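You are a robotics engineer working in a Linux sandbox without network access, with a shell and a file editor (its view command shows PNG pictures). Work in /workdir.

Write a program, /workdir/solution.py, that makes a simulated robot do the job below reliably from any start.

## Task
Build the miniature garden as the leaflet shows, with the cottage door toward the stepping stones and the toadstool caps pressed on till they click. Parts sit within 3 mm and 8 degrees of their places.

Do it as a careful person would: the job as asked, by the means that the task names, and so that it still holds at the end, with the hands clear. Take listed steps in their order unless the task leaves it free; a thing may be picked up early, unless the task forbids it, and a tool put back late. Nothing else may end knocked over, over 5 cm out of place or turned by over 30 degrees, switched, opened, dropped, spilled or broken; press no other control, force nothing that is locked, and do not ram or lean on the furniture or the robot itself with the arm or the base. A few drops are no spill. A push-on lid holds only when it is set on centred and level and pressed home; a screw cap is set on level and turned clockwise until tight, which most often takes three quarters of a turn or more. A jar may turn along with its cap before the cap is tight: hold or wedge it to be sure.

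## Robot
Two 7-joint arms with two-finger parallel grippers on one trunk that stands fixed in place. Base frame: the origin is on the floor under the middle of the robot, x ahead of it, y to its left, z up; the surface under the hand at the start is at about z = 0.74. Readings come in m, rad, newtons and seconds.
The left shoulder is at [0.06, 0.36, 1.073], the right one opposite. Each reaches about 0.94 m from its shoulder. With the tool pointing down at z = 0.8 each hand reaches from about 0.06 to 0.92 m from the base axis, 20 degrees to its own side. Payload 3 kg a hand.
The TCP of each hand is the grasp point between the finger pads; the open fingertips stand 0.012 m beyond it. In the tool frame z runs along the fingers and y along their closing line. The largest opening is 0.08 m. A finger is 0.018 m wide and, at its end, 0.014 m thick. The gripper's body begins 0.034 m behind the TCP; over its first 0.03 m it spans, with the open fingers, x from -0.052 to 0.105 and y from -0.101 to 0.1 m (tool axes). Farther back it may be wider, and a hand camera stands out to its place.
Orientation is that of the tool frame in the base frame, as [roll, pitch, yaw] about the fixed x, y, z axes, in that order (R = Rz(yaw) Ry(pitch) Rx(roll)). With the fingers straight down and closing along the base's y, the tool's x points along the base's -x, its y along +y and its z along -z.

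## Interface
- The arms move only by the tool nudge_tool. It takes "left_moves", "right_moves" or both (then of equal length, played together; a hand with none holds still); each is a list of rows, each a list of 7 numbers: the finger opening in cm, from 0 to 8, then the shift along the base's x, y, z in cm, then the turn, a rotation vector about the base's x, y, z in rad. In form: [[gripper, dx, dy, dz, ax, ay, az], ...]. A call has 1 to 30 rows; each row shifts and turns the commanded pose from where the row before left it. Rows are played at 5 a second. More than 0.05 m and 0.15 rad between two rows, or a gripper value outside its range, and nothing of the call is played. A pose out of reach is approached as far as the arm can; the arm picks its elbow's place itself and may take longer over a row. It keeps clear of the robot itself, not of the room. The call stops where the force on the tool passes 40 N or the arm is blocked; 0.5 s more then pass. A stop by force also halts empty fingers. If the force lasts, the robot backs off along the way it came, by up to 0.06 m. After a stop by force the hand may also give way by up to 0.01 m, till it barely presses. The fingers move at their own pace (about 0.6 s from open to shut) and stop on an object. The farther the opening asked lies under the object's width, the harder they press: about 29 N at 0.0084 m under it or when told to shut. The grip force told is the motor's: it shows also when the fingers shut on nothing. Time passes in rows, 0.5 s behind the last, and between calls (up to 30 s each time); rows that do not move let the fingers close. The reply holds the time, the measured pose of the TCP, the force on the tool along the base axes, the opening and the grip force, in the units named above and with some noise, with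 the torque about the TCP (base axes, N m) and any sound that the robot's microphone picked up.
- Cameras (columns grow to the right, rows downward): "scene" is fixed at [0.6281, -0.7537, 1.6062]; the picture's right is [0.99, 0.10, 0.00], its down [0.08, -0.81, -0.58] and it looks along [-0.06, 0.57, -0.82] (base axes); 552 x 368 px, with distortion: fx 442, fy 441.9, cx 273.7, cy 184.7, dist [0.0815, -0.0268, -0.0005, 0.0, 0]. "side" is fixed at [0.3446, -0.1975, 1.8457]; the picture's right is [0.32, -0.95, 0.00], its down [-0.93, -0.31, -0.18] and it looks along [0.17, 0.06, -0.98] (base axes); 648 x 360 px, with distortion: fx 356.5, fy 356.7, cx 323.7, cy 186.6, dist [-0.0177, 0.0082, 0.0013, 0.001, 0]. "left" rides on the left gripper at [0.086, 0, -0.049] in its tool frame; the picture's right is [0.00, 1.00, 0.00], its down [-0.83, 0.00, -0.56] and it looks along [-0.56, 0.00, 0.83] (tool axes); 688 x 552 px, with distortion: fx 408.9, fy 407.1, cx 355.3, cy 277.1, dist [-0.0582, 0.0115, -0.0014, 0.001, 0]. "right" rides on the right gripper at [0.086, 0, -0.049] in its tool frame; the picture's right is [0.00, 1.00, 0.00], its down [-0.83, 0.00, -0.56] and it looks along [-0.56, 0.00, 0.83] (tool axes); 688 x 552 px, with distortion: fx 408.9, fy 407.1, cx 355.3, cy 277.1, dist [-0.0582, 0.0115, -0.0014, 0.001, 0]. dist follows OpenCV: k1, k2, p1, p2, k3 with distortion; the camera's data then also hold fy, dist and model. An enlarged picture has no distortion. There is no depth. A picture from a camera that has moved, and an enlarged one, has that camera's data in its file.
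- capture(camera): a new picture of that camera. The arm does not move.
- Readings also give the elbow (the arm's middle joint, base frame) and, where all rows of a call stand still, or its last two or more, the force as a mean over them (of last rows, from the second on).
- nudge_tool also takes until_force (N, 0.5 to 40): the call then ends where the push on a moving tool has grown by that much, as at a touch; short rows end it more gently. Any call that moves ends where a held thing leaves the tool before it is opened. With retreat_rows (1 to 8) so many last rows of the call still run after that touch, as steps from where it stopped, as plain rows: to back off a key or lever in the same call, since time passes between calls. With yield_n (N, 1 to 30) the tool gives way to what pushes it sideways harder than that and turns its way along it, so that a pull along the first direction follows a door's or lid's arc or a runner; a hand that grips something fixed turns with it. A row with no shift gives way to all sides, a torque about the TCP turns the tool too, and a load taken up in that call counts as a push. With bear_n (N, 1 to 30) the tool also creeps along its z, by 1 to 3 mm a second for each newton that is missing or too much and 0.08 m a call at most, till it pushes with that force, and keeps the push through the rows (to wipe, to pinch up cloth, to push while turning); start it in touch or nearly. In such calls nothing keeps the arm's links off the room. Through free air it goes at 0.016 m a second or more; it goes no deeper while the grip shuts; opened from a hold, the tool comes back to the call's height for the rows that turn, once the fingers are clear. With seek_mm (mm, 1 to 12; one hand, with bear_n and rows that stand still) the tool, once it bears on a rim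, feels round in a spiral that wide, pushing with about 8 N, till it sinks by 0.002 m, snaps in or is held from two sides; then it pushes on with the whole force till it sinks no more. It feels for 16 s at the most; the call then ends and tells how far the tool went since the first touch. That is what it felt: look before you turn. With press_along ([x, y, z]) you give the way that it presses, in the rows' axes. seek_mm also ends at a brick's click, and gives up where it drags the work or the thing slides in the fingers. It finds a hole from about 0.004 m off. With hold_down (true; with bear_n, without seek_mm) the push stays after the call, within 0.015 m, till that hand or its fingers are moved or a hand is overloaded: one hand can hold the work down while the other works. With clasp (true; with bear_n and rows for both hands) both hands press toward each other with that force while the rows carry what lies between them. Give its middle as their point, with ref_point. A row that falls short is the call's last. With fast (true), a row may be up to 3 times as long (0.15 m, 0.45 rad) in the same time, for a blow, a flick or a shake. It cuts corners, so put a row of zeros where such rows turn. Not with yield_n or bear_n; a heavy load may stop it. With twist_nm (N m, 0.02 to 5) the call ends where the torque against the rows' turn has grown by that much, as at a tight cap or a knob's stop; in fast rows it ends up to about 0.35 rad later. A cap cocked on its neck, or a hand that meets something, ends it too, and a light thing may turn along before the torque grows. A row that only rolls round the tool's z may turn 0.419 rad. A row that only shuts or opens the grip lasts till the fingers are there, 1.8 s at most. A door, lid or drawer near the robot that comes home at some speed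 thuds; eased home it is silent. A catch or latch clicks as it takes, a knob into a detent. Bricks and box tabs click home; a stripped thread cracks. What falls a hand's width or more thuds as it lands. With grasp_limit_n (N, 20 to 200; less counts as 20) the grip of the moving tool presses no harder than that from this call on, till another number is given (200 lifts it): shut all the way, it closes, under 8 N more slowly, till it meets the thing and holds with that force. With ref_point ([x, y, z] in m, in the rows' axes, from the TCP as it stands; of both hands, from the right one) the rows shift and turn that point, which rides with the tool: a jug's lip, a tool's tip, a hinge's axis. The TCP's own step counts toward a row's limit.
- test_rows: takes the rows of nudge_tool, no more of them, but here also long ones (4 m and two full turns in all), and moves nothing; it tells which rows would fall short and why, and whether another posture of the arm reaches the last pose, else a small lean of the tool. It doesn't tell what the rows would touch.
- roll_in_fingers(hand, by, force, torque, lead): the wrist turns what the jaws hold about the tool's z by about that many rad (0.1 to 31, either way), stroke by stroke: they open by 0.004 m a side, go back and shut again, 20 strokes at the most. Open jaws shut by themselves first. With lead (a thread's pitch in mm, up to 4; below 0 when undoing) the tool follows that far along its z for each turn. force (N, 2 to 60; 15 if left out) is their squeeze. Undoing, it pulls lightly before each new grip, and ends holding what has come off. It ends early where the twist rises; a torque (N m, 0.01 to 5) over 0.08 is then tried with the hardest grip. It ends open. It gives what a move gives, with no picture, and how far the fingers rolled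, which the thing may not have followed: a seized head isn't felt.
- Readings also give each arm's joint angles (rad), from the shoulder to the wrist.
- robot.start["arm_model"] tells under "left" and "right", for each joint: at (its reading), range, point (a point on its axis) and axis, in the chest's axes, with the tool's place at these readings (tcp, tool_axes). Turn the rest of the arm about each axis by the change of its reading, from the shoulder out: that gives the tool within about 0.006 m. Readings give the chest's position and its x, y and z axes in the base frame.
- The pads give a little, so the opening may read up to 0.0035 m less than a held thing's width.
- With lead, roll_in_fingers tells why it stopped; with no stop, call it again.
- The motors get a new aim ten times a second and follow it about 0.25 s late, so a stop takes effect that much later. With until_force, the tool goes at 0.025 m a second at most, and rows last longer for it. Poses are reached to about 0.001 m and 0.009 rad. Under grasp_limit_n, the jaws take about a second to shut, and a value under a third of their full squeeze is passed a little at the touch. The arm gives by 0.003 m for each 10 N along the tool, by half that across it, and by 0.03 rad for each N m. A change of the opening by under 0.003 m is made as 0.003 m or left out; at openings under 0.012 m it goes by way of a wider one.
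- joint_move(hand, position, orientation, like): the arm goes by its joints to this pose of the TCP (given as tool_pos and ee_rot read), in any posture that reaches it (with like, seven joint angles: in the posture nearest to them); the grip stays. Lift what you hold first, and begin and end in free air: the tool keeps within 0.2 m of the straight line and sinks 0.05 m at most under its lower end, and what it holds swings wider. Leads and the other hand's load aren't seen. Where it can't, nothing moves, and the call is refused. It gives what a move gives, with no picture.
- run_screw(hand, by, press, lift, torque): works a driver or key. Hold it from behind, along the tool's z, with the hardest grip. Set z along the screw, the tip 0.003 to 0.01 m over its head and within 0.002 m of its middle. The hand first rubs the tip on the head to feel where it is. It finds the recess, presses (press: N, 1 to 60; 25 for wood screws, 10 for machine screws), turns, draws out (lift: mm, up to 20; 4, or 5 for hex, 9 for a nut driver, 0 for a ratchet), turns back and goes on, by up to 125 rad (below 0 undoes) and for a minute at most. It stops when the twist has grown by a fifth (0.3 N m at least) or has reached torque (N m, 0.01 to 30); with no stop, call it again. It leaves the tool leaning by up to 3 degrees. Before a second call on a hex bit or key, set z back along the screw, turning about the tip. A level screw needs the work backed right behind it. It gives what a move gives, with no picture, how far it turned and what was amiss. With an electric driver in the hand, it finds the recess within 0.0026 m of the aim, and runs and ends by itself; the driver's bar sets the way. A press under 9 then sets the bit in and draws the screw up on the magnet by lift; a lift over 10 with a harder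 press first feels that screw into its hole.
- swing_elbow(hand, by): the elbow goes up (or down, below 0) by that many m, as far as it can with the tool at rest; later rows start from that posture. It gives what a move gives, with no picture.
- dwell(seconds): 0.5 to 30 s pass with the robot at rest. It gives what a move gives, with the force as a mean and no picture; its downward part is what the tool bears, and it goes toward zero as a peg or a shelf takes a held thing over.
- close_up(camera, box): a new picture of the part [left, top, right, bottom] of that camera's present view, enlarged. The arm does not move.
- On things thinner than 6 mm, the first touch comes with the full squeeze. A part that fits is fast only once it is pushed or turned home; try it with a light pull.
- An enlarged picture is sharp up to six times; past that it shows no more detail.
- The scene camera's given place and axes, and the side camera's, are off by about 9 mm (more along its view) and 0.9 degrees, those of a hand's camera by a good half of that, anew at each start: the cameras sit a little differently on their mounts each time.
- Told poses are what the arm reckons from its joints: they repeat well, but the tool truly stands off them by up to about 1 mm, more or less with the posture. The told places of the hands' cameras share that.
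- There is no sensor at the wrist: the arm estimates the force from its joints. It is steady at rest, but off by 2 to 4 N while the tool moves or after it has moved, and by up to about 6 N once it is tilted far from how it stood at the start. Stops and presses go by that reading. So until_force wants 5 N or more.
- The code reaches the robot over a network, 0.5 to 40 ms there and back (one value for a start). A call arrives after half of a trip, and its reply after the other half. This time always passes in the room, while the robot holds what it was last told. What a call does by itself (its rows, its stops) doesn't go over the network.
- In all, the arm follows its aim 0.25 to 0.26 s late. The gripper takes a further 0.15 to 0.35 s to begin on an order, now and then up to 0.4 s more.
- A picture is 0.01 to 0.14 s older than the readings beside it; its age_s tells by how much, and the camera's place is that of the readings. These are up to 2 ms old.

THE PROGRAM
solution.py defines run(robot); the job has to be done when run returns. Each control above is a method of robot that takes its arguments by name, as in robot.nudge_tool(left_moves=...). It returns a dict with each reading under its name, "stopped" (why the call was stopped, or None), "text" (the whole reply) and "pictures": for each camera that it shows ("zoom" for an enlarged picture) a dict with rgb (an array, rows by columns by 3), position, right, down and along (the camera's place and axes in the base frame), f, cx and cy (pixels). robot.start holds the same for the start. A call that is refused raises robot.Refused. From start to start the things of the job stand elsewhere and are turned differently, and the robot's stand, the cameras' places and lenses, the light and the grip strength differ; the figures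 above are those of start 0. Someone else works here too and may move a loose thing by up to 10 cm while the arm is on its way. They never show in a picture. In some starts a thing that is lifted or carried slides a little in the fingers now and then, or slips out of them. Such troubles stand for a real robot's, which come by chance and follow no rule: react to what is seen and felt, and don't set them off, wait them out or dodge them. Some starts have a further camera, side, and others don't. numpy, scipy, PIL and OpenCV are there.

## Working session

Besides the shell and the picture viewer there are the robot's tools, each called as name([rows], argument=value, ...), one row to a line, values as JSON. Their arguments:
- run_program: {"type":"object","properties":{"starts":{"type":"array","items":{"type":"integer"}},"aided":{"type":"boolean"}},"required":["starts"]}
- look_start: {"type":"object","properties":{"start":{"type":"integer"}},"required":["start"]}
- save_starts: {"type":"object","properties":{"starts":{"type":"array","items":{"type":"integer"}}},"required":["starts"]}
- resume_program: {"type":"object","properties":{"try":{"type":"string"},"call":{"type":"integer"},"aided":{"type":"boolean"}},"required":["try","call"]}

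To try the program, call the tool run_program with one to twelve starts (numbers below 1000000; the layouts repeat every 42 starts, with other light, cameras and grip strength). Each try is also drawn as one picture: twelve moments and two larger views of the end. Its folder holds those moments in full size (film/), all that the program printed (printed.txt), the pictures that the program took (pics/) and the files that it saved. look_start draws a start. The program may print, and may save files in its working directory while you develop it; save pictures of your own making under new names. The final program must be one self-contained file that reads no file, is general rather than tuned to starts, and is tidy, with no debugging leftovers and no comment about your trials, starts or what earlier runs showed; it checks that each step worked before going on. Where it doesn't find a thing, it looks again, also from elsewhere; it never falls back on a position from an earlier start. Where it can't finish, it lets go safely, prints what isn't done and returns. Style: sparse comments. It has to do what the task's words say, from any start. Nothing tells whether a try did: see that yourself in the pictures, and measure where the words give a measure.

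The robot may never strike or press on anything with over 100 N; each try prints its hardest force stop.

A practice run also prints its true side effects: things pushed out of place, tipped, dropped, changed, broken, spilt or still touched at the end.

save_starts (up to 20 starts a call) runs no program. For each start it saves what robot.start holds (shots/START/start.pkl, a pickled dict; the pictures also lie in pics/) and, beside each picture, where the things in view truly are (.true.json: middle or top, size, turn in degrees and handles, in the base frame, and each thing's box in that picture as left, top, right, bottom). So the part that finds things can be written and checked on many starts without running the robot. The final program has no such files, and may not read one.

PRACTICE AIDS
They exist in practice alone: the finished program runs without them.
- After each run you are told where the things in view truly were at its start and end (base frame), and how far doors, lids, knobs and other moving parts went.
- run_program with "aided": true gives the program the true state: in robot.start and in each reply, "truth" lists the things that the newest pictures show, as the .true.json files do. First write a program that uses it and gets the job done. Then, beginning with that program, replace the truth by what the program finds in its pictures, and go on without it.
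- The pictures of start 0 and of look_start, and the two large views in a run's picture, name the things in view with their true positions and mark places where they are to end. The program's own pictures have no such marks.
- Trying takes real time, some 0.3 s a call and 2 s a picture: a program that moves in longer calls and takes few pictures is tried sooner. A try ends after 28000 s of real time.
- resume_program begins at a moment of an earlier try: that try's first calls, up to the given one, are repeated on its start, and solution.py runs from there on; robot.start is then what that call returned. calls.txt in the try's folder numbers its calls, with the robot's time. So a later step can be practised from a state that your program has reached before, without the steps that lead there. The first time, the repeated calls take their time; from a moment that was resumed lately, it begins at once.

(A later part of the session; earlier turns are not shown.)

run_program(starts=[0,1,2,3,4,5,6,7,8,9,10,11])

```text
start 0: the program ran to its end; ended at 53 s after 38 calls; force stops 0; side effects: none; picture: runs/010_start0/film.png
truly, at the start (base frame, m): garden base middle [0.564, -0.077, 0.752], turned -172.0 degrees; cottage middle [0.629, 0.252, 0.766], turned -146.0 degrees; footbridge middle [0.746, -0.201, 0.758], turned 96.0 degrees; picket fence middle [0.909, -0.34, 0.758], turned 165.0 degrees; picket fence middle [0.765, -0.311, 0.758], turned -11.0 degrees; fir trunk middle [0.574, 0.054, 0.774], turned -117.0 degrees; toadstool stem middle [0.396, -0.145, 0.757], turned -74.0 degrees; toadstool stem middle [0.58, -0.369, 0.757], turned -89.0 degrees; lamp post middle [0.674, 0.113, 0.773], turned -114.0 degrees; cottage roof middle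 [0.576, 0.155, 0.755], turned 115.0 degrees; chimney middle [0.383, -0.009, 0.759], turned 2.0 degrees; lower fir tier middle [0.819, 0.229, 0.752], turned -128.0 degrees; fir top middle [0.746, 0.041, 0.761], turned 179.0 degrees; toadstool cap middle [0.685, -0.36, 0.749], turned -10.0 degrees; toadstool cap middle [0.678, -0.465, 0.749], turned 117.0 degrees; plant cup middle [0.635, 0.402, 0.773], turned -90.0 degrees
truly, at the end (base frame, m): garden base middle [0.564, -0.077, 0.752], turned -172.0 degrees; cottage middle [0.629, 0.252, 0.766], turned -146.0 degrees; footbridge middle [0.746, -0.201, 0.758], turned 96.0 degrees; picket fence middle [0.909, -0.34, 0.758], turned 165.0 degrees; picket fence middle [0.765, -0.311, 0.758], turned -11.0 degrees; fir trunk middle [0.574, 0.054, 0.774], turned -117.0 degrees; toadstool stem middle [0.396, -0.145, 0.757], turned -74.0 degrees; toadstool stem middle [0.58, -0.369, 0.757], turned -89.0 degrees; lamp post middle [0.674, 0.113, 0.773], turned -114.0 degrees; cottage roof middle [0.576, 0.155, 0.755], turned 115.0 degrees; chimney middle [0.383, -0.009, 0.759], turned 2.0 degrees; lower fir tier middle [0.819, 0.229, 0.752], turned -128.0 degrees; fir top middle [0.746, 0.041, 0.761], turned 179.0 degrees; toadstool cap middle [0.685, -0.36, 0.749], turned -10.0 degrees; toadstool cap middle [0.678, -0.465, 0.749], turned 117.0 degrees; leaflet middle [0.914, -0.08, 0.873], turned -90.0 degrees
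19 calibrated right [563.74 -77.47 739.29] -172.3 [-0.61  1.4  -0.75] [-3.9   0.44 -7.37] 0.98
38 calibrated left [564.12 -77.62 739.65] -172.14 [ 1.52 -0.32 -5.98] [ 2.17 -7.96  4.75] 0.95
real time 99 cpu 5

start 1: the program ran to its end; ended at 53 s after 38 calls; force stops 0; side effects: none; picture: runs/010_start1/film.png
truly, at the start (base frame, m): garden base middle [0.518, -0.123, 0.752], turned -8.0 degrees; cottage middle [0.542, 0.046, 0.766], turned -27.0 degrees; footbridge middle [0.763, -0.392, 0.758], turned 104.0 degrees; picket fence middle [0.678, -0.359, 0.758], turned -64.0 degrees; picket fence middle [0.583, -0.564, 0.758], turned -158.0 degrees; fir trunk middle [0.709, -0.003, 0.774], turned -112.0 degrees; toadstool stem middle [0.95, -0.371, 0.757], turned -146.0 degrees; toadstool stem middle [0.536, -0.366, 0.757], turned 120.0 degrees; lamp post middle [0.638, 0.09, 0.773], turned -78.0 degrees; cottage roof middle [0.452, 0.042, 0.755], turned -81.0 degrees; chimney middle [0.374, 0.122, 0.759], turned -167.0 degrees; lower fir tier middle [0.729, 0.224, 0.752], turned -41.0 degrees; fir top middle [0.629, 0.181, 0.761], turned 133.0 degrees; toadstool cap middle [0.466, -0.333, 0.749], turned -45.0 degrees; toadstool cap middle [0.647, -0.271, 0.749], turned -164.0 degrees; spout middle [0.56, 0.345, 0.754], turned -90.0 degrees
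truly, at the end (base frame, m): garden base middle [0.518, -0.123, 0.752], turned -8.0 degrees; cottage middle [0.542, 0.046, 0.766], turned -27.0 degrees; footbridge middle [0.763, -0.392, 0.758], turned 104.0 degrees; picket fence middle [0.678, -0.359, 0.758], turned -64.0 degrees; picket fence middle [0.583, -0.564, 0.758], turned -158.0 degrees; fir trunk middle [0.709, -0.003, 0.774], turned -112.0 degrees; toadstool stem middle [0.95, -0.371, 0.757], turned -146.0 degrees; toadstool stem middle [0.536, -0.366, 0.757], turned 120.0 degrees; lamp post middle [0.638, 0.09, 0.773], turned -78.0 degrees; cottage roof middle [0.452, 0.042, 0.755], turned -81.0 degrees; chimney middle [0.374, 0.122, 0.759], turned -167.0 degrees; lower fir tier middle [0.729, 0.224, 0.752], turned -41.0 degrees; fir top middle [0.629, 0.181, 0.761], turned 133.0 degrees; toadstool cap middle [0.466, -0.333, 0.749], turned -45.0 degrees; toadstool cap middle [0.647, -0.271, 0.749], turned -164.0 degrees; leaflet middle [0.872, -0.108, 0.873], turned -92.0 degrees
19 calibrated right [ 518.24 -122.54  739.38] -7.66 [ 3.63 -3.51 -2.18] [0.51 0.26 1.32] 0.97
38 calibrated left [ 517.62 -123.11  739.13] -7.77 [2.96 0.77 1.68] [-5.31  1.82 -4.54] 0.97
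real time 98 cpu 5

start 2: the program ran to its end; ended at 55 s after 38 calls; force stops 0; side effects: none; picture: runs/010_start2/film.png
truly, at the start (base frame, m): garden base middle [0.661, -0.161, 0.752], turned -174.0 degrees; cottage middle [0.705, 0.039, 0.766], turned -58.0 degrees; footbridge middle [0.591, -0.363, 0.758], turned 141.0 degrees; picket fence middle [0.702, -0.371, 0.758], turned -2.0 degrees; picket fence middle [0.448, -0.06, 0.758], turned 115.0 degrees; fir trunk middle [0.524, 0.071, 0.774], turned -107.0 degrees; toadstool stem middle [0.496, -0.487, 0.757], turned -31.0 degrees; toadstool stem middle [0.504, -0.429, 0.757], turned -140.0 degrees; lamp post middle [0.772, 0.164, 0.773], turned -120.0 degrees; cottage roof middle [0.701, 0.213, 0.755], turned -100.0 degrees; chimney middle [0.689, 0.101, 0.759], turned 122.0 degrees; lower fir tier middle [0.507, 0.13, 0.752], turned 86.0 degrees; fir top middle [0.343, 0.137, 0.761], turned 87.0 degrees; toadstool cap middle [0.7, -0.565, 0.749], turned 147.0 degrees; toadstool cap middle [0.676, -0.48, 0.749], turned 40.0 degrees; spout middle [0.56, 0.345, 0.754], turned -90.0 degrees
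truly, at the end (base frame, m): garden base middle [0.661, -0.161, 0.752], turned -174.0 degrees; cottage middle [0.705, 0.039, 0.766], turned -58.0 degrees; footbridge middle [0.591, -0.363, 0.758], turned 141.0 degrees; picket fence middle [0.702, -0.371, 0.758], turned -2.0 degrees; picket fence middle [0.448, -0.06, 0.758], turned 115.0 degrees; toadstool stem middle [0.496, -0.487, 0.757], turned -31.0 degrees; toadstool stem middle [0.504, -0.429, 0.757], turned -140.0 degrees; lamp post middle [0.772, 0.164, 0.773], turned -120.0 degrees; cottage roof middle [0.701, 0.213, 0.755], turned -100.0 degrees; chimney middle [0.689, 0.101, 0.759], turned 122.0 degrees; lower fir tier middle [0.507, 0.13, 0.752], turned 86.0 degrees; fir top middle [0.343, 0.137, 0.761], turned 87.0 degrees; toadstool cap middle [0.7, -0.565, 0.749], turned 147.0 degrees; toadstool cap middle [0.676, -0.48, 0.749], turned 40.0 degrees; leaflet middle [0.916, -0.119, 0.873], turned -89.0 degrees
19 calibrated right [ 660.88 -160.33  739.33] -173.61 [ 1.63 -4.07 -7.98] [-8.01  2.04 -9.25] 0.92
38 calibrated left [ 659.93 -160.62  739.1 ] -173.6 [-3.2  -2.23  1.8 ] [ 4.2   7.49 -5.93] 0.94
real time 86 cpu 5

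start 3: the program ran to its end; ended at 54 s after 39 calls; force stops 0; side effects: none; picture: runs/010_start3/film.png
truly, at the start (base frame, m): garden base middle [0.517, -0.08, 0.752], turned -2.0 degrees; cottage middle [0.651, 0.157, 0.766], turned 57.0 degrees; footbridge middle [0.757, -0.266, 0.758], turned -117.0 degrees; picket fence middle [0.407, -0.286, 0.758], turned 90.0 degrees; picket fence middle [0.732, -0.153, 0.758], turned 160.0 degrees; fir trunk middle [0.818, -0.078, 0.774], turned -65.0 degrees; toadstool stem middle [0.844, -0.501, 0.757], turned -23.0 degrees; toadstool stem middle [0.516, -0.283, 0.757], turned 150.0 degrees; lamp post middle [0.807, 0.142, 0.773], turned -121.0 degrees; cottage roof middle [0.484, 0.183, 0.755], turned 16.0 degrees; chimney middle [0.762, 0.022, 0.759], turned -51.0 degrees; lower fir tier middle [0.648, -0.236, 0.752], turned -28.0 degrees; fir top middle [0.527, 0.059, 0.761], turned 48.0 degrees; toadstool cap middle [0.604, -0.395, 0.749], turned -138.0 degrees; toadstool cap middle [0.791, -0.526, 0.749], turned 163.0 degrees; plant cup middle [0.685, 0.352, 0.773], turned -90.0 degrees
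truly, at the end (base frame, m): garden base middle [0.517, -0.08, 0.752], turned -2.0 degrees; cottage middle [0.651, 0.157, 0.766], turned 57.0 degrees; footbridge middle [0.757, -0.266, 0.758], turned -117.0 degrees; picket fence middle [0.407, -0.286, 0.758], turned 90.0 degrees; picket fence middle [0.732, -0.153, 0.758], turned 160.0 degrees; fir trunk middle [0.818, -0.078, 0.774], turned -65.0 degrees; toadstool stem middle [0.844, -0.501, 0.757], turned -23.0 degrees; toadstool stem middle [0.516, -0.283, 0.757], turned 150.0 degrees; lamp post middle [0.807, 0.142, 0.773], turned -121.0 degrees; cottage roof middle [0.484, 0.183, 0.755], turned 16.0 degrees; chimney middle [0.762, 0.022, 0.759], turned -51.0 degrees; lower fir tier middle [0.648, -0.236, 0.752], turned -28.0 degrees; fir top middle [0.527, 0.059, 0.761], turned 48.0 degrees; toadstool cap middle [0.604, -0.395, 0.749], turned -138.0 degrees; toadstool cap middle [0.791, -0.526, 0.749], turned 163.0 degrees
19 calibrated right [518.04 -80.12 738.91] -2.08 [1.62 2.75 0.88] [-0.19  2.53  2.85] 0.72
38 swing [ 0.19  0.48  0.68  2.08 -0.45  0.73 -1.44] [ 0.3   0.44  0.55  2.09 -0.35  0.7  -1.5 ] [ 0.85  0.37  0.    2.09  0.    0.67 -1.74] [ 0.02  0.25 -0.88] chest axes: [[1.0, 0.0, 0.0], [0.0, 1.0, 0.0], [0.0, 0.0, 1.0]]
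39 calibrated left [517.64 -80.37 739.55] -2.3 [ 4.1   3.24 -1.52] [ 6.33 -2.56  0.61] 0.82
real time 95 cpu 5

start 4: the program ran to its end; ended at 53 s after 38 calls; force stops 0; side effects: none; picture: runs/010_start4/film.png
truly, at the start (base frame, m): garden base middle [0.599, -0.183, 0.752], turned -88.0 degrees; cottage middle [0.519, 0.103, 0.766], turned -48.0 degrees; footbridge middle [0.414, -0.328, 0.758], turned -90.0 degrees; picket fence middle [0.554, -0.574, 0.758], turned -11.0 degrees; picket fence middle [0.798, -0.477, 0.758], turned 101.0 degrees; fir trunk middle [0.761, -0.076, 0.774], turned -112.0 degrees; toadstool stem middle [0.743, -0.165, 0.757], turned 98.0 degrees; toadstool stem middle [0.748, -0.306, 0.757], turned 78.0 degrees; lamp post middle [0.701, 0.054, 0.773], turned -61.0 degrees; cottage roof middle [0.755, 0.166, 0.755], turned 118.0 degrees; chimney middle [0.618, 0.151, 0.759], turned 56.0 degrees; lower fir tier middle [0.431, -0.054, 0.752], turned 136.0 degrees; fir top middle [0.39, 0.133, 0.761], turned 68.0 degrees; toadstool cap middle [0.582, -0.392, 0.749], turned -11.0 degrees; toadstool cap middle [0.681, -0.444, 0.749], turned 161.0 degrees; spout middle [0.56, 0.295, 0.754], turned -90.0 degrees
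truly, at the end (base frame, m): garden base middle [0.599, -0.183, 0.752], turned -88.0 degrees; cottage middle [0.519, 0.103, 0.766], turned -48.0 degrees; footbridge middle [0.414, -0.328, 0.758], turned -90.0 degrees; picket fence middle [0.554, -0.574, 0.758], turned -11.0 degrees; picket fence middle [0.798, -0.477, 0.758], turned 101.0 degrees; fir trunk middle [0.761, -0.076, 0.774], turned -112.0 degrees; toadstool stem middle [0.743, -0.165, 0.757], turned 98.0 degrees; toadstool stem middle [0.748, -0.306, 0.757], turned 78.0 degrees; lamp post middle [0.701, 0.054, 0.773], turned -61.0 degrees; cottage roof middle [0.755, 0.166, 0.755], turned 118.0 degrees; chimney middle [0.618, 0.151, 0.759], turned 56.0 degrees; lower fir tier middle [0.431, -0.054, 0.752], turned 136.0 degrees; fir top middle [0.39, 0.133, 0.761], turned 68.0 degrees; toadstool cap middle [0.582, -0.392, 0.749], turned -11.0 degrees; toadstool cap middle [0.681, -0.444, 0.749], turned 161.0 degrees; leaflet middle [0.918, -0.176, 0.873], turned -90.0 degrees
19 calibrated right [ 598.22 -182.86  738.99] -88.12 [-0.89  5.27  6.77] [-13.9    6.11  -6.27] 0.98
38 calibrated left [ 599.59 -183.24  739.21] -88.22 [ 0.25 -0.35 -1.06] [-2.21 -6.21 -3.23] 0.89
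real time 92 cpu 5

start 5: the program ran to its end; ended at 55 s after 38 calls; force stops 0; side effects: none; picture: runs/010_start5/film.png
truly, at the start (base frame, m): garden base middle [0.655, -0.08, 0.752], turned -90.0 degrees; cottage middle [0.674, 0.168, 0.766], turned -158.0 degrees; footbridge middle [0.728, -0.357, 0.758], turned -33.0 degrees; picket fence middle [0.469, -0.242, 0.758], turned 50.0 degrees; picket fence middle [0.553, -0.297, 0.758], turned 169.0 degrees; fir trunk middle [0.574, 0.121, 0.774], turned -116.0 degrees; toadstool stem middle [0.506, -0.086, 0.757], turned -164.0 degrees; toadstool stem middle [0.772, -0.482, 0.757], turned 30.0 degrees; lamp post middle [0.797, 0.165, 0.773], turned -113.0 degrees; cottage roof middle [0.453, 0.156, 0.755], turned -111.0 degrees; chimney middle [0.512, 0.039, 0.759], turned 43.0 degrees; lower fir tier middle [0.687, 0.319, 0.752], turned 124.0 degrees; fir top middle [0.756, 0.093, 0.761], turned -104.0 degrees; toadstool cap middle [0.703, -0.28, 0.749], turned -16.0 degrees; toadstool cap middle [0.721, -0.42, 0.749], turned 1.0 degrees; spout middle [0.61, 0.395, 0.754], turned -90.0 degrees
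truly, at the end (base frame, m): garden base middle [0.655, -0.08, 0.752], turned -90.0 degrees; cottage middle [0.674, 0.168, 0.766], turned -158.0 degrees; footbridge middle [0.728, -0.357, 0.758], turned -33.0 degrees; picket fence middle [0.469, -0.242, 0.758], turned 50.0 degrees; picket fence middle [0.553, -0.297, 0.758], turned 169.0 degrees; fir trunk middle [0.574, 0.121, 0.774], turned -116.0 degrees; toadstool stem middle [0.506, -0.086, 0.757], turned -164.0 degrees; toadstool stem middle [0.772, -0.482, 0.757], turned 30.0 degrees; lamp post middle [0.797, 0.165, 0.773], turned -113.0 degrees; cottage roof middle [0.453, 0.156, 0.755], turned -111.0 degrees; chimney middle [0.512, 0.039, 0.759], turned 43.0 degrees; lower fir tier middle [0.687, 0.319, 0.752], turned 124.0 degrees; fir top middle [0.756, 0.093, 0.761], turned -104.0 degrees; toadstool cap middle [0.703, -0.28, 0.749], turned -16.0 degrees; toadstool cap middle [0.721, -0.42, 0.749], turned 1.0 degrees; leaflet middle [0.964, -0.08, 0.873], turned -90.0 degrees
19 calibrated right [655.43 -79.74 739.9 ] -89.97 [-6.19  4.37 -9.46] [-7.89 18.79  5.07] 0.93
38 calibrated left [654.59 -79.08 739.59] -89.84 [3.33 2.72 8.91] [-2.39  7.73 -3.24] 0.91
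real time 100 cpu 5

start 6: the program ran to its end; ended at 54 s after 38 calls; force stops 0; side effects: none; picture: runs/010_start6/film.png
truly, at the start (base frame, m): garden base middle [0.649, -0.094, 0.752], turned -167.0 degrees; cottage middle [0.338, 0.127, 0.766], turned 138.0 degrees; footbridge middle [0.588, -0.387, 0.758], turned -57.0 degrees; picket fence middle [0.817, -0.502, 0.758], turned 87.0 degrees; picket fence middle [0.719, -0.297, 0.758], turned 140.0 degrees; fir trunk middle [0.7, 0.099, 0.774], turned -88.0 degrees; toadstool stem middle [0.735, -0.485, 0.757], turned 115.0 degrees; toadstool stem middle [0.582, -0.284, 0.757], turned -69.0 degrees; lamp post middle [0.744, 0.06, 0.773], turned -92.0 degrees; cottage roof middle [0.544, 0.175, 0.755], turned 73.0 degrees; chimney middle [0.755, 0.155, 0.759], turned 103.0 degrees; lower fir tier middle [0.57, 0.072, 0.752], turned 128.0 degrees; fir top middle [0.639, 0.253, 0.761], turned 173.0 degrees; toadstool cap middle [0.454, -0.188, 0.749], turned 12.0 degrees; toadstool cap middle [0.905, -0.319, 0.749], turned -91.0 degrees; spout middle [0.56, 0.395, 0.754], turned -90.0 degrees
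truly, at the end (base frame, m): garden base middle [0.649, -0.094, 0.752], turned -167.0 degrees; cottage middle [0.338, 0.127, 0.766], turned 138.0 degrees; footbridge middle [0.588, -0.387, 0.758], turned -57.0 degrees; picket fence middle [0.817, -0.502, 0.758], turned 87.0 degrees; picket fence middle [0.719, -0.297, 0.758], turned 140.0 degrees; fir trunk middle [0.7, 0.099, 0.774], turned -88.0 degrees; toadstool stem middle [0.735, -0.485, 0.757], turned 115.0 degrees; toadstool stem middle [0.582, -0.284, 0.757], turned -69.0 degrees; lamp post middle [0.744, 0.06, 0.773], turned -92.0 degrees; cottage roof middle [0.544, 0.175, 0.755], turned 73.0 degrees; chimney middle [0.755, 0.155, 0.759], turned 103.0 degrees; lower fir tier middle [0.57, 0.072, 0.752], turned 128.0 degrees; fir top middle [0.639, 0.253, 0.761], turned 173.0 degrees; toadstool cap middle [0.454, -0.188, 0.749], turned 12.0 degrees; toadstool cap middle [0.905, -0.319, 0.749], turned -91.0 degrees; leaflet middle [0.909, -0.072, 0.873], turned -90.0 degrees
19 calibrated right [649.31 -92.96 738.81] -167.09 [ 5.34  0.92 -4.63] [-7.31 -8.14 -7.83] 0.93
38 calibrated left [648.62 -93.83 739.59] -167.07 [ 3.3  -0.89 -2.08] [ 1.27  5.21 -7.76] 0.96
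real time 97 cpu 5

start 7: the program ran to its end; ended at 55 s after 38 calls; force stops 0; side effects: none; picture: runs/010_start7/film.png
truly, at the start (base frame, m): garden base middle [0.559, -0.055, 0.752], turned 155.0 degrees; cottage middle [0.938, 0.273, 0.766], turned 167.0 degrees; footbridge middle [0.592, -0.26, 0.758], turned 134.0 degrees; picket fence middle [0.737, -0.394, 0.758], turned 123.0 degrees; picket fence middle [0.802, -0.32, 0.758], turned 128.0 degrees; fir trunk middle [0.721, 0.192, 0.774], turned -123.0 degrees; toadstool stem middle [0.928, -0.299, 0.757], turned 161.0 degrees; toadstool stem middle [0.829, -0.38, 0.757], turned -138.0 degrees; lamp post middle [0.654, 0.228, 0.773], turned -103.0 degrees; cottage roof middle [0.617, 0.329, 0.755], turned 85.0 degrees; chimney middle [0.562, 0.357, 0.759], turned 118.0 degrees; lower fir tier middle [0.511, 0.151, 0.752], turned -36.0 degrees; fir top middle [0.458, 0.277, 0.761], turned -110.0 degrees; toadstool cap middle [0.719, -0.468, 0.749], turned -108.0 degrees; toadstool cap middle [0.713, -0.227, 0.749], turned 123.0 degrees; spout middle [0.61, 0.445, 0.754], turned -90.0 degrees
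truly, at the end (base frame, m): garden base middle [0.559, -0.055, 0.752], turned 155.0 degrees; footbridge middle [0.592, -0.26, 0.758], turned 134.0 degrees; picket fence middle [0.737, -0.394, 0.758], turned 123.0 degrees; picket fence middle [0.802, -0.32, 0.758], turned 128.0 degrees; fir trunk middle [0.721, 0.192, 0.774], turned -123.0 degrees; toadstool stem middle [0.928, -0.299, 0.757], turned 161.0 degrees; toadstool stem middle [0.829, -0.38, 0.757], turned -138.0 degrees; lamp post middle [0.654, 0.228, 0.773], turned -103.0 degrees; cottage roof middle [0.617, 0.329, 0.755], turned 85.0 degrees; chimney middle [0.562, 0.357, 0.759], turned 118.0 degrees; lower fir tier middle [0.511, 0.151, 0.752], turned -36.0 degrees; fir top middle [0.458, 0.277, 0.761], turned -110.0 degrees; toadstool cap middle [0.719, -0.468, 0.749], turned -108.0 degrees; toadstool cap middle [0.713, -0.227, 0.749], turned 123.0 degrees; leaflet middle [0.879, -0.005, 0.873], turned -94.0 degrees
19 calibrated right [558.67 -55.22 739.95] 155.19 [-4.21 -6.55  4.79] [-8.9  12.01  4.14] 0.95
38 calibrated left [558.1  -55.14 739.7 ] 155.05 [-0.52  2.69  2.25] [-6.74  7.76 -4.36] 0.93
real time 95 cpu 5

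start 8: the program ran to its end; ended at 56 s after 39 calls; force stops 0; side effects: none; picture: runs/010_start8/film.png
truly, at the start (base frame, m): garden base middle [0.578, -0.024, 0.752], turned -82.0 degrees; cottage middle [0.42, 0.353, 0.766], turned -62.0 degrees; footbridge middle [0.528, -0.44, 0.758], turned 96.0 degrees; picket fence middle [0.506, -0.203, 0.758], turned -177.0 degrees; picket fence middle [0.616, -0.23, 0.758], turned 66.0 degrees; fir trunk middle [0.642, 0.164, 0.774], turned -106.0 degrees; toadstool stem middle [0.539, -0.25, 0.757], turned -3.0 degrees; toadstool stem middle [0.715, -0.258, 0.757], turned 51.0 degrees; lamp post middle [0.767, 0.213, 0.773], turned -75.0 degrees; cottage roof middle [0.733, 0.34, 0.755], turned -150.0 degrees; chimney middle [0.559, 0.323, 0.759], turned 94.0 degrees; lower fir tier middle [0.516, 0.244, 0.752], turned 28.0 degrees; fir top middle [0.732, 0.087, 0.761], turned 89.0 degrees; toadstool cap middle [0.751, -0.057, 0.749], turned 30.0 degrees; toadstool cap middle [0.661, -0.33, 0.749], turned 111.0 degrees; plant cup middle [0.635, 0.452, 0.773], turned -90.0 degrees
truly, at the end (base frame, m): garden base middle [0.578, -0.024, 0.752], turned -82.0 degrees; cottage middle [0.42, 0.353, 0.766], turned -62.0 degrees; footbridge middle [0.528, -0.44, 0.758], turned 96.0 degrees; picket fence middle [0.506, -0.203, 0.758], turned -177.0 degrees; picket fence middle [0.616, -0.23, 0.758], turned 66.0 degrees; fir trunk middle [0.642, 0.164, 0.774], turned -106.0 degrees; toadstool stem middle [0.539, -0.25, 0.757], turned -3.0 degrees; toadstool stem middle [0.715, -0.258, 0.757], turned 51.0 degrees; lamp post middle [0.767, 0.213, 0.773], turned -75.0 degrees; cottage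 roof middle [0.733, 0.34, 0.755], turned -150.0 degrees; chimney middle [0.559, 0.323, 0.759], turned 94.0 degrees; lower fir tier middle [0.516, 0.244, 0.752], turned 28.0 degrees; fir top middle [0.732, 0.087, 0.761], turned 89.0 degrees; toadstool cap middle [0.751, -0.057, 0.749], turned 30.0 degrees; toadstool cap middle [0.661, -0.33, 0.749], turned 111.0 degrees; leaflet middle [0.914, -0.03, 0.873], turned -90.0 degrees
19 swing [ 0.19  0.62  0.54  1.8  -0.41  0.85 -1.48] [ 0.32  0.58  0.39  1.81 -0.29  0.82 -1.55] [ 0.68  0.54 -0.    1.81 -0.    0.79 -1.73] [-0.3  -0.11 -0.65] chest axes: [[1.0, 0.0, 0.0], [0.0, 1.0, 0.0], [0.0, 0.0, 1.0]]
20 calibrated right [578.09 -24.58 739.4 ] -82.06 [-1.87 -0.16  4.73] [  3.88 -13.55  -0.31] 0.88
39 calibrated left [577.21 -24.32 740.31] -82.15 [-2.3   0.31 -6.45] [-2.3  -6.53  3.72] 0.77
real time 88 cpu 5

start 9: the program ran to its end; ended at 55 s after 39 calls; force stops 0; side effects: none; picture: runs/010_start9/film.png
truly, at the start (base frame, m): garden base middle [0.515, -0.086, 0.752], turned -75.0 degrees; cottage middle [0.706, 0.013, 0.766], turned 137.0 degrees; footbridge middle [0.701, -0.211, 0.758], turned 125.0 degrees; picket fence middle [0.566, -0.347, 0.758], turned 18.0 degrees; picket fence middle [0.691, -0.453, 0.758], turned -135.0 degrees; fir trunk middle [0.661, 0.101, 0.774], turned -93.0 degrees; toadstool stem middle [0.562, -0.425, 0.757], turned 77.0 degrees; toadstool stem middle [0.644, -0.399, 0.757], turned -162.0 degrees; lamp post middle [0.724, 0.174, 0.773], turned -97.0 degrees; cottage roof middle [0.592, 0.171, 0.755], turned 116.0 degrees; chimney middle [0.501, 0.33, 0.759], turned -112.0 degrees; lower fir tier middle [0.792, 0.225, 0.752], turned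 26.0 degrees; fir top middle [0.764, 0.123, 0.761], turned -107.0 degrees; toadstool cap middle [0.548, -0.271, 0.749], turned -75.0 degrees; toadstool cap middle [0.861, -0.339, 0.749], turned -130.0 degrees; plant cup middle [0.635, 0.402, 0.773], turned -90.0 degrees
truly, at the end (base frame, m): garden base middle [0.515, -0.086, 0.752], turned -75.0 degrees; cottage middle [0.706, 0.013, 0.766], turned 137.0 degrees; footbridge middle [0.701, -0.211, 0.758], turned 125.0 degrees; picket fence middle [0.566, -0.347, 0.758], turned 18.0 degrees; picket fence middle [0.691, -0.453, 0.758], turned -135.0 degrees; fir trunk middle [0.661, 0.101, 0.774], turned -93.0 degrees; toadstool stem middle [0.562, -0.425, 0.757], turned 77.0 degrees; toadstool stem middle [0.644, -0.399, 0.757], turned -162.0 degrees; lamp post middle [0.724, 0.174, 0.773], turned -97.0 degrees; cottage roof middle [0.592, 0.171, 0.755], turned 116.0 degrees; chimney middle [0.501, 0.33, 0.759], turned -112.0 degrees; lower fir tier middle [0.792, 0.225, 0.752], turned 26.0 degrees; fir top middle [0.764, 0.123, 0.761], turned -107.0 degrees; toadstool cap middle [0.548, -0.271, 0.749], turned -75.0 degrees; toadstool cap middle [0.861, -0.339, 0.749], turned -130.0 degrees; leaflet middle [0.916, -0.066, 0.873], turned -90.0 degrees
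19 calibrated right [514.5  -85.92 738.7 ] -75.37 [ 4.47  4.59 -5.37] [3.48 7.41 0.15] 0.91
38 swing [ 0.09  0.45  0.64  2.1  -0.4   0.71 -1.46] [ 0.25  0.41  0.48  2.11 -0.29  0.69 -1.54] [ 0.72  0.36 -0.    2.12 -0.    0.66 -1.74] [-0.59 -1.14  0.02] chest axes: [[1.0, 0.0, 0.0], [0.0, 1.0, 0.0001], [0.0, -0.0001, 1.0]]
39 calibrated left [515.61 -84.78 741.29] -75.37 [ 3.61  3.33 -3.8 ] [-7.02 -1.16  1.2 ] 0.98
real time 91 cpu 5

start 10: the program ran to its end; ended at 55 s after 39 calls; force stops 0; side effects: none; picture: runs/010_start10/film.png
truly, at the start (base frame, m): garden base middle [0.512, 0.042, 0.752], turned -53.0 degrees; cottage middle [0.751, 0.115, 0.766], turned 149.0 degrees; footbridge middle [0.736, -0.052, 0.758], turned 22.0 degrees; picket fence middle [0.593, -0.338, 0.758], turned -7.0 degrees; picket fence middle [0.754, -0.282, 0.758], turned 105.0 degrees; fir trunk middle [0.72, 0.191, 0.774], turned -123.0 degrees; toadstool stem middle [0.687, 0.098, 0.757], turned 82.0 degrees; toadstool stem middle [0.804, -0.244, 0.757], turned -6.0 degrees; lamp post middle [0.839, 0.2, 0.773], turned -87.0 degrees; cottage roof middle [0.741, 0.292, 0.755], turned -159.0 degrees; chimney middle [0.701, 0.025, 0.759], turned -7.0 degrees; lower fir tier middle [0.647, 0.251, 0.752], turned -97.0 degrees; fir top middle [0.823, -0.012, 0.761], turned 119.0 degrees; toadstool cap middle [0.741, -0.418, 0.749], turned 33.0 degrees; toadstool cap middle [0.717, -0.181, 0.749], turned -24.0 degrees; spout middle [0.61, 0.445, 0.754], turned -90.0 degrees
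truly, at the end (base frame, m): garden base middle [0.512, 0.042, 0.752], turned -53.0 degrees; cottage middle [0.751, 0.115, 0.766], turned 149.0 degrees; footbridge middle [0.736, -0.052, 0.758], turned 22.0 degrees; picket fence middle [0.593, -0.338, 0.758], turned -7.0 degrees; picket fence middle [0.754, -0.282, 0.758], turned 105.0 degrees; fir trunk middle [0.72, 0.191, 0.774], turned -123.0 degrees; toadstool stem middle [0.687, 0.098, 0.757], turned 82.0 degrees; toadstool stem middle [0.804, -0.244, 0.757], turned -6.0 degrees; lamp post middle [0.839, 0.2, 0.773], turned -87.0 degrees; cottage roof middle [0.741, 0.292, 0.755], turned -159.0 degrees; chimney middle [0.701, 0.025, 0.759], turned -7.0 degrees; lower fir tier middle [0.647, 0.251, 0.752], turned -97.0 degrees; fir top middle [0.823, -0.012, 0.761], turned 119.0 degrees; toadstool cap middle [0.741, -0.418, 0.749], turned 33.0 degrees; toadstool cap middle [0.717, -0.181, 0.749], turned -24.0 degrees; spout middle [0.61, 0.445, 0.754], turned -90.0 degrees
19 swing [ 0.26  0.53  0.62  1.96 -0.43  0.78 -1.46] [ 0.41  0.49  0.45  1.97 -0.31  0.75 -1.54] [ 0.85  0.44  0.    1.98  0.    0.72 -1.74] [-0.29 -0.15 -0.23] chest axes: [[1.0, 0.0, 0.0], [0.0, 1.0, 0.0], [0.0, 0.0, 1.0]]
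20 calibrated right [512.38  42.56 739.89] -52.92 [0.45 4.19 6.  ] [ 3.95 -7.3  -9.06] 0.93
39 calibrated left [512.31  42.58 739.68] -52.96 [-4.21  5.37  1.48] [ 6.44 -2.47  3.93] 0.88
real time 97 cpu 5

start 11: the program ran to its end; ended at 54 s after 38 calls; force stops 0; side effects: none; picture: runs/010_start11/film.png
truly, at the start (base frame, m): garden base middle [0.653, -0.109, 0.752], turned -174.0 degrees; cottage middle [0.577, 0.064, 0.766], turned -72.0 degrees; footbridge middle [0.538, -0.471, 0.758], turned -71.0 degrees; picket fence middle [0.641, -0.39, 0.758], turned 68.0 degrees; picket fence middle [0.47, -0.119, 0.758], turned 94.0 degrees; fir trunk middle [0.674, 0.1, 0.774], turned -76.0 degrees; toadstool stem middle [0.712, -0.256, 0.757], turned -88.0 degrees; toadstool stem middle [0.696, -0.351, 0.757], turned -91.0 degrees; lamp post middle [0.624, 0.123, 0.773], turned -123.0 degrees; cottage roof middle [0.624, 0.194, 0.755], turned -115.0 degrees; chimney middle [0.407, 0.083, 0.759], turned -114.0 degrees; lower fir tier middle [0.424, 0.001, 0.752], turned 47.0 degrees; fir top middle [0.605, 0.309, 0.761], turned -164.0 degrees; toadstool cap middle [0.761, -0.425, 0.749], turned 144.0 degrees; toadstool cap middle [0.842, -0.428, 0.749], turned -149.0 degrees; spout middle [0.56, 0.395, 0.754], turned -90.0 degrees
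truly, at the end (base frame, m): garden base middle [0.653, -0.109, 0.752], turned -174.0 degrees; cottage middle [0.577, 0.064, 0.766], turned -72.0 degrees; footbridge middle [0.538, -0.471, 0.758], turned -71.0 degrees; picket fence middle [0.641, -0.39, 0.758], turned 68.0 degrees; picket fence middle [0.47, -0.119, 0.758], turned 94.0 degrees; fir trunk middle [0.674, 0.1, 0.774], turned -76.0 degrees; toadstool stem middle [0.712, -0.256, 0.757], turned -88.0 degrees; toadstool stem middle [0.696, -0.351, 0.757], turned -91.0 degrees; lamp post middle [0.624, 0.123, 0.773], turned -123.0 degrees; cottage roof middle [0.624, 0.194, 0.755], turned -115.0 degrees; chimney middle [0.407, 0.083, 0.759], turned -114.0 degrees; lower fir tier middle [0.424, 0.001, 0.752], turned 47.0 degrees; fir top middle [0.605, 0.309, 0.761], turned -164.0 degrees; toadstool cap middle [0.761, -0.425, 0.749], turned 144.0 degrees; toadstool cap middle [0.842, -0.428, 0.749], turned -149.0 degrees; leaflet middle [0.914, -0.102, 0.873], turned -91.0 degrees
19 calibrated right [ 653.37 -108.79  739.79] -174.12 [ 3.72 -1.79  2.85] [12.48 -5.02  0.74] 0.95
38 calibrated left [ 653.82 -109.37  739.56] -173.89 [-2.78 -0.23  4.05] [-3.33  1.5   1.61] 0.91
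real time 89 cpu 5
```

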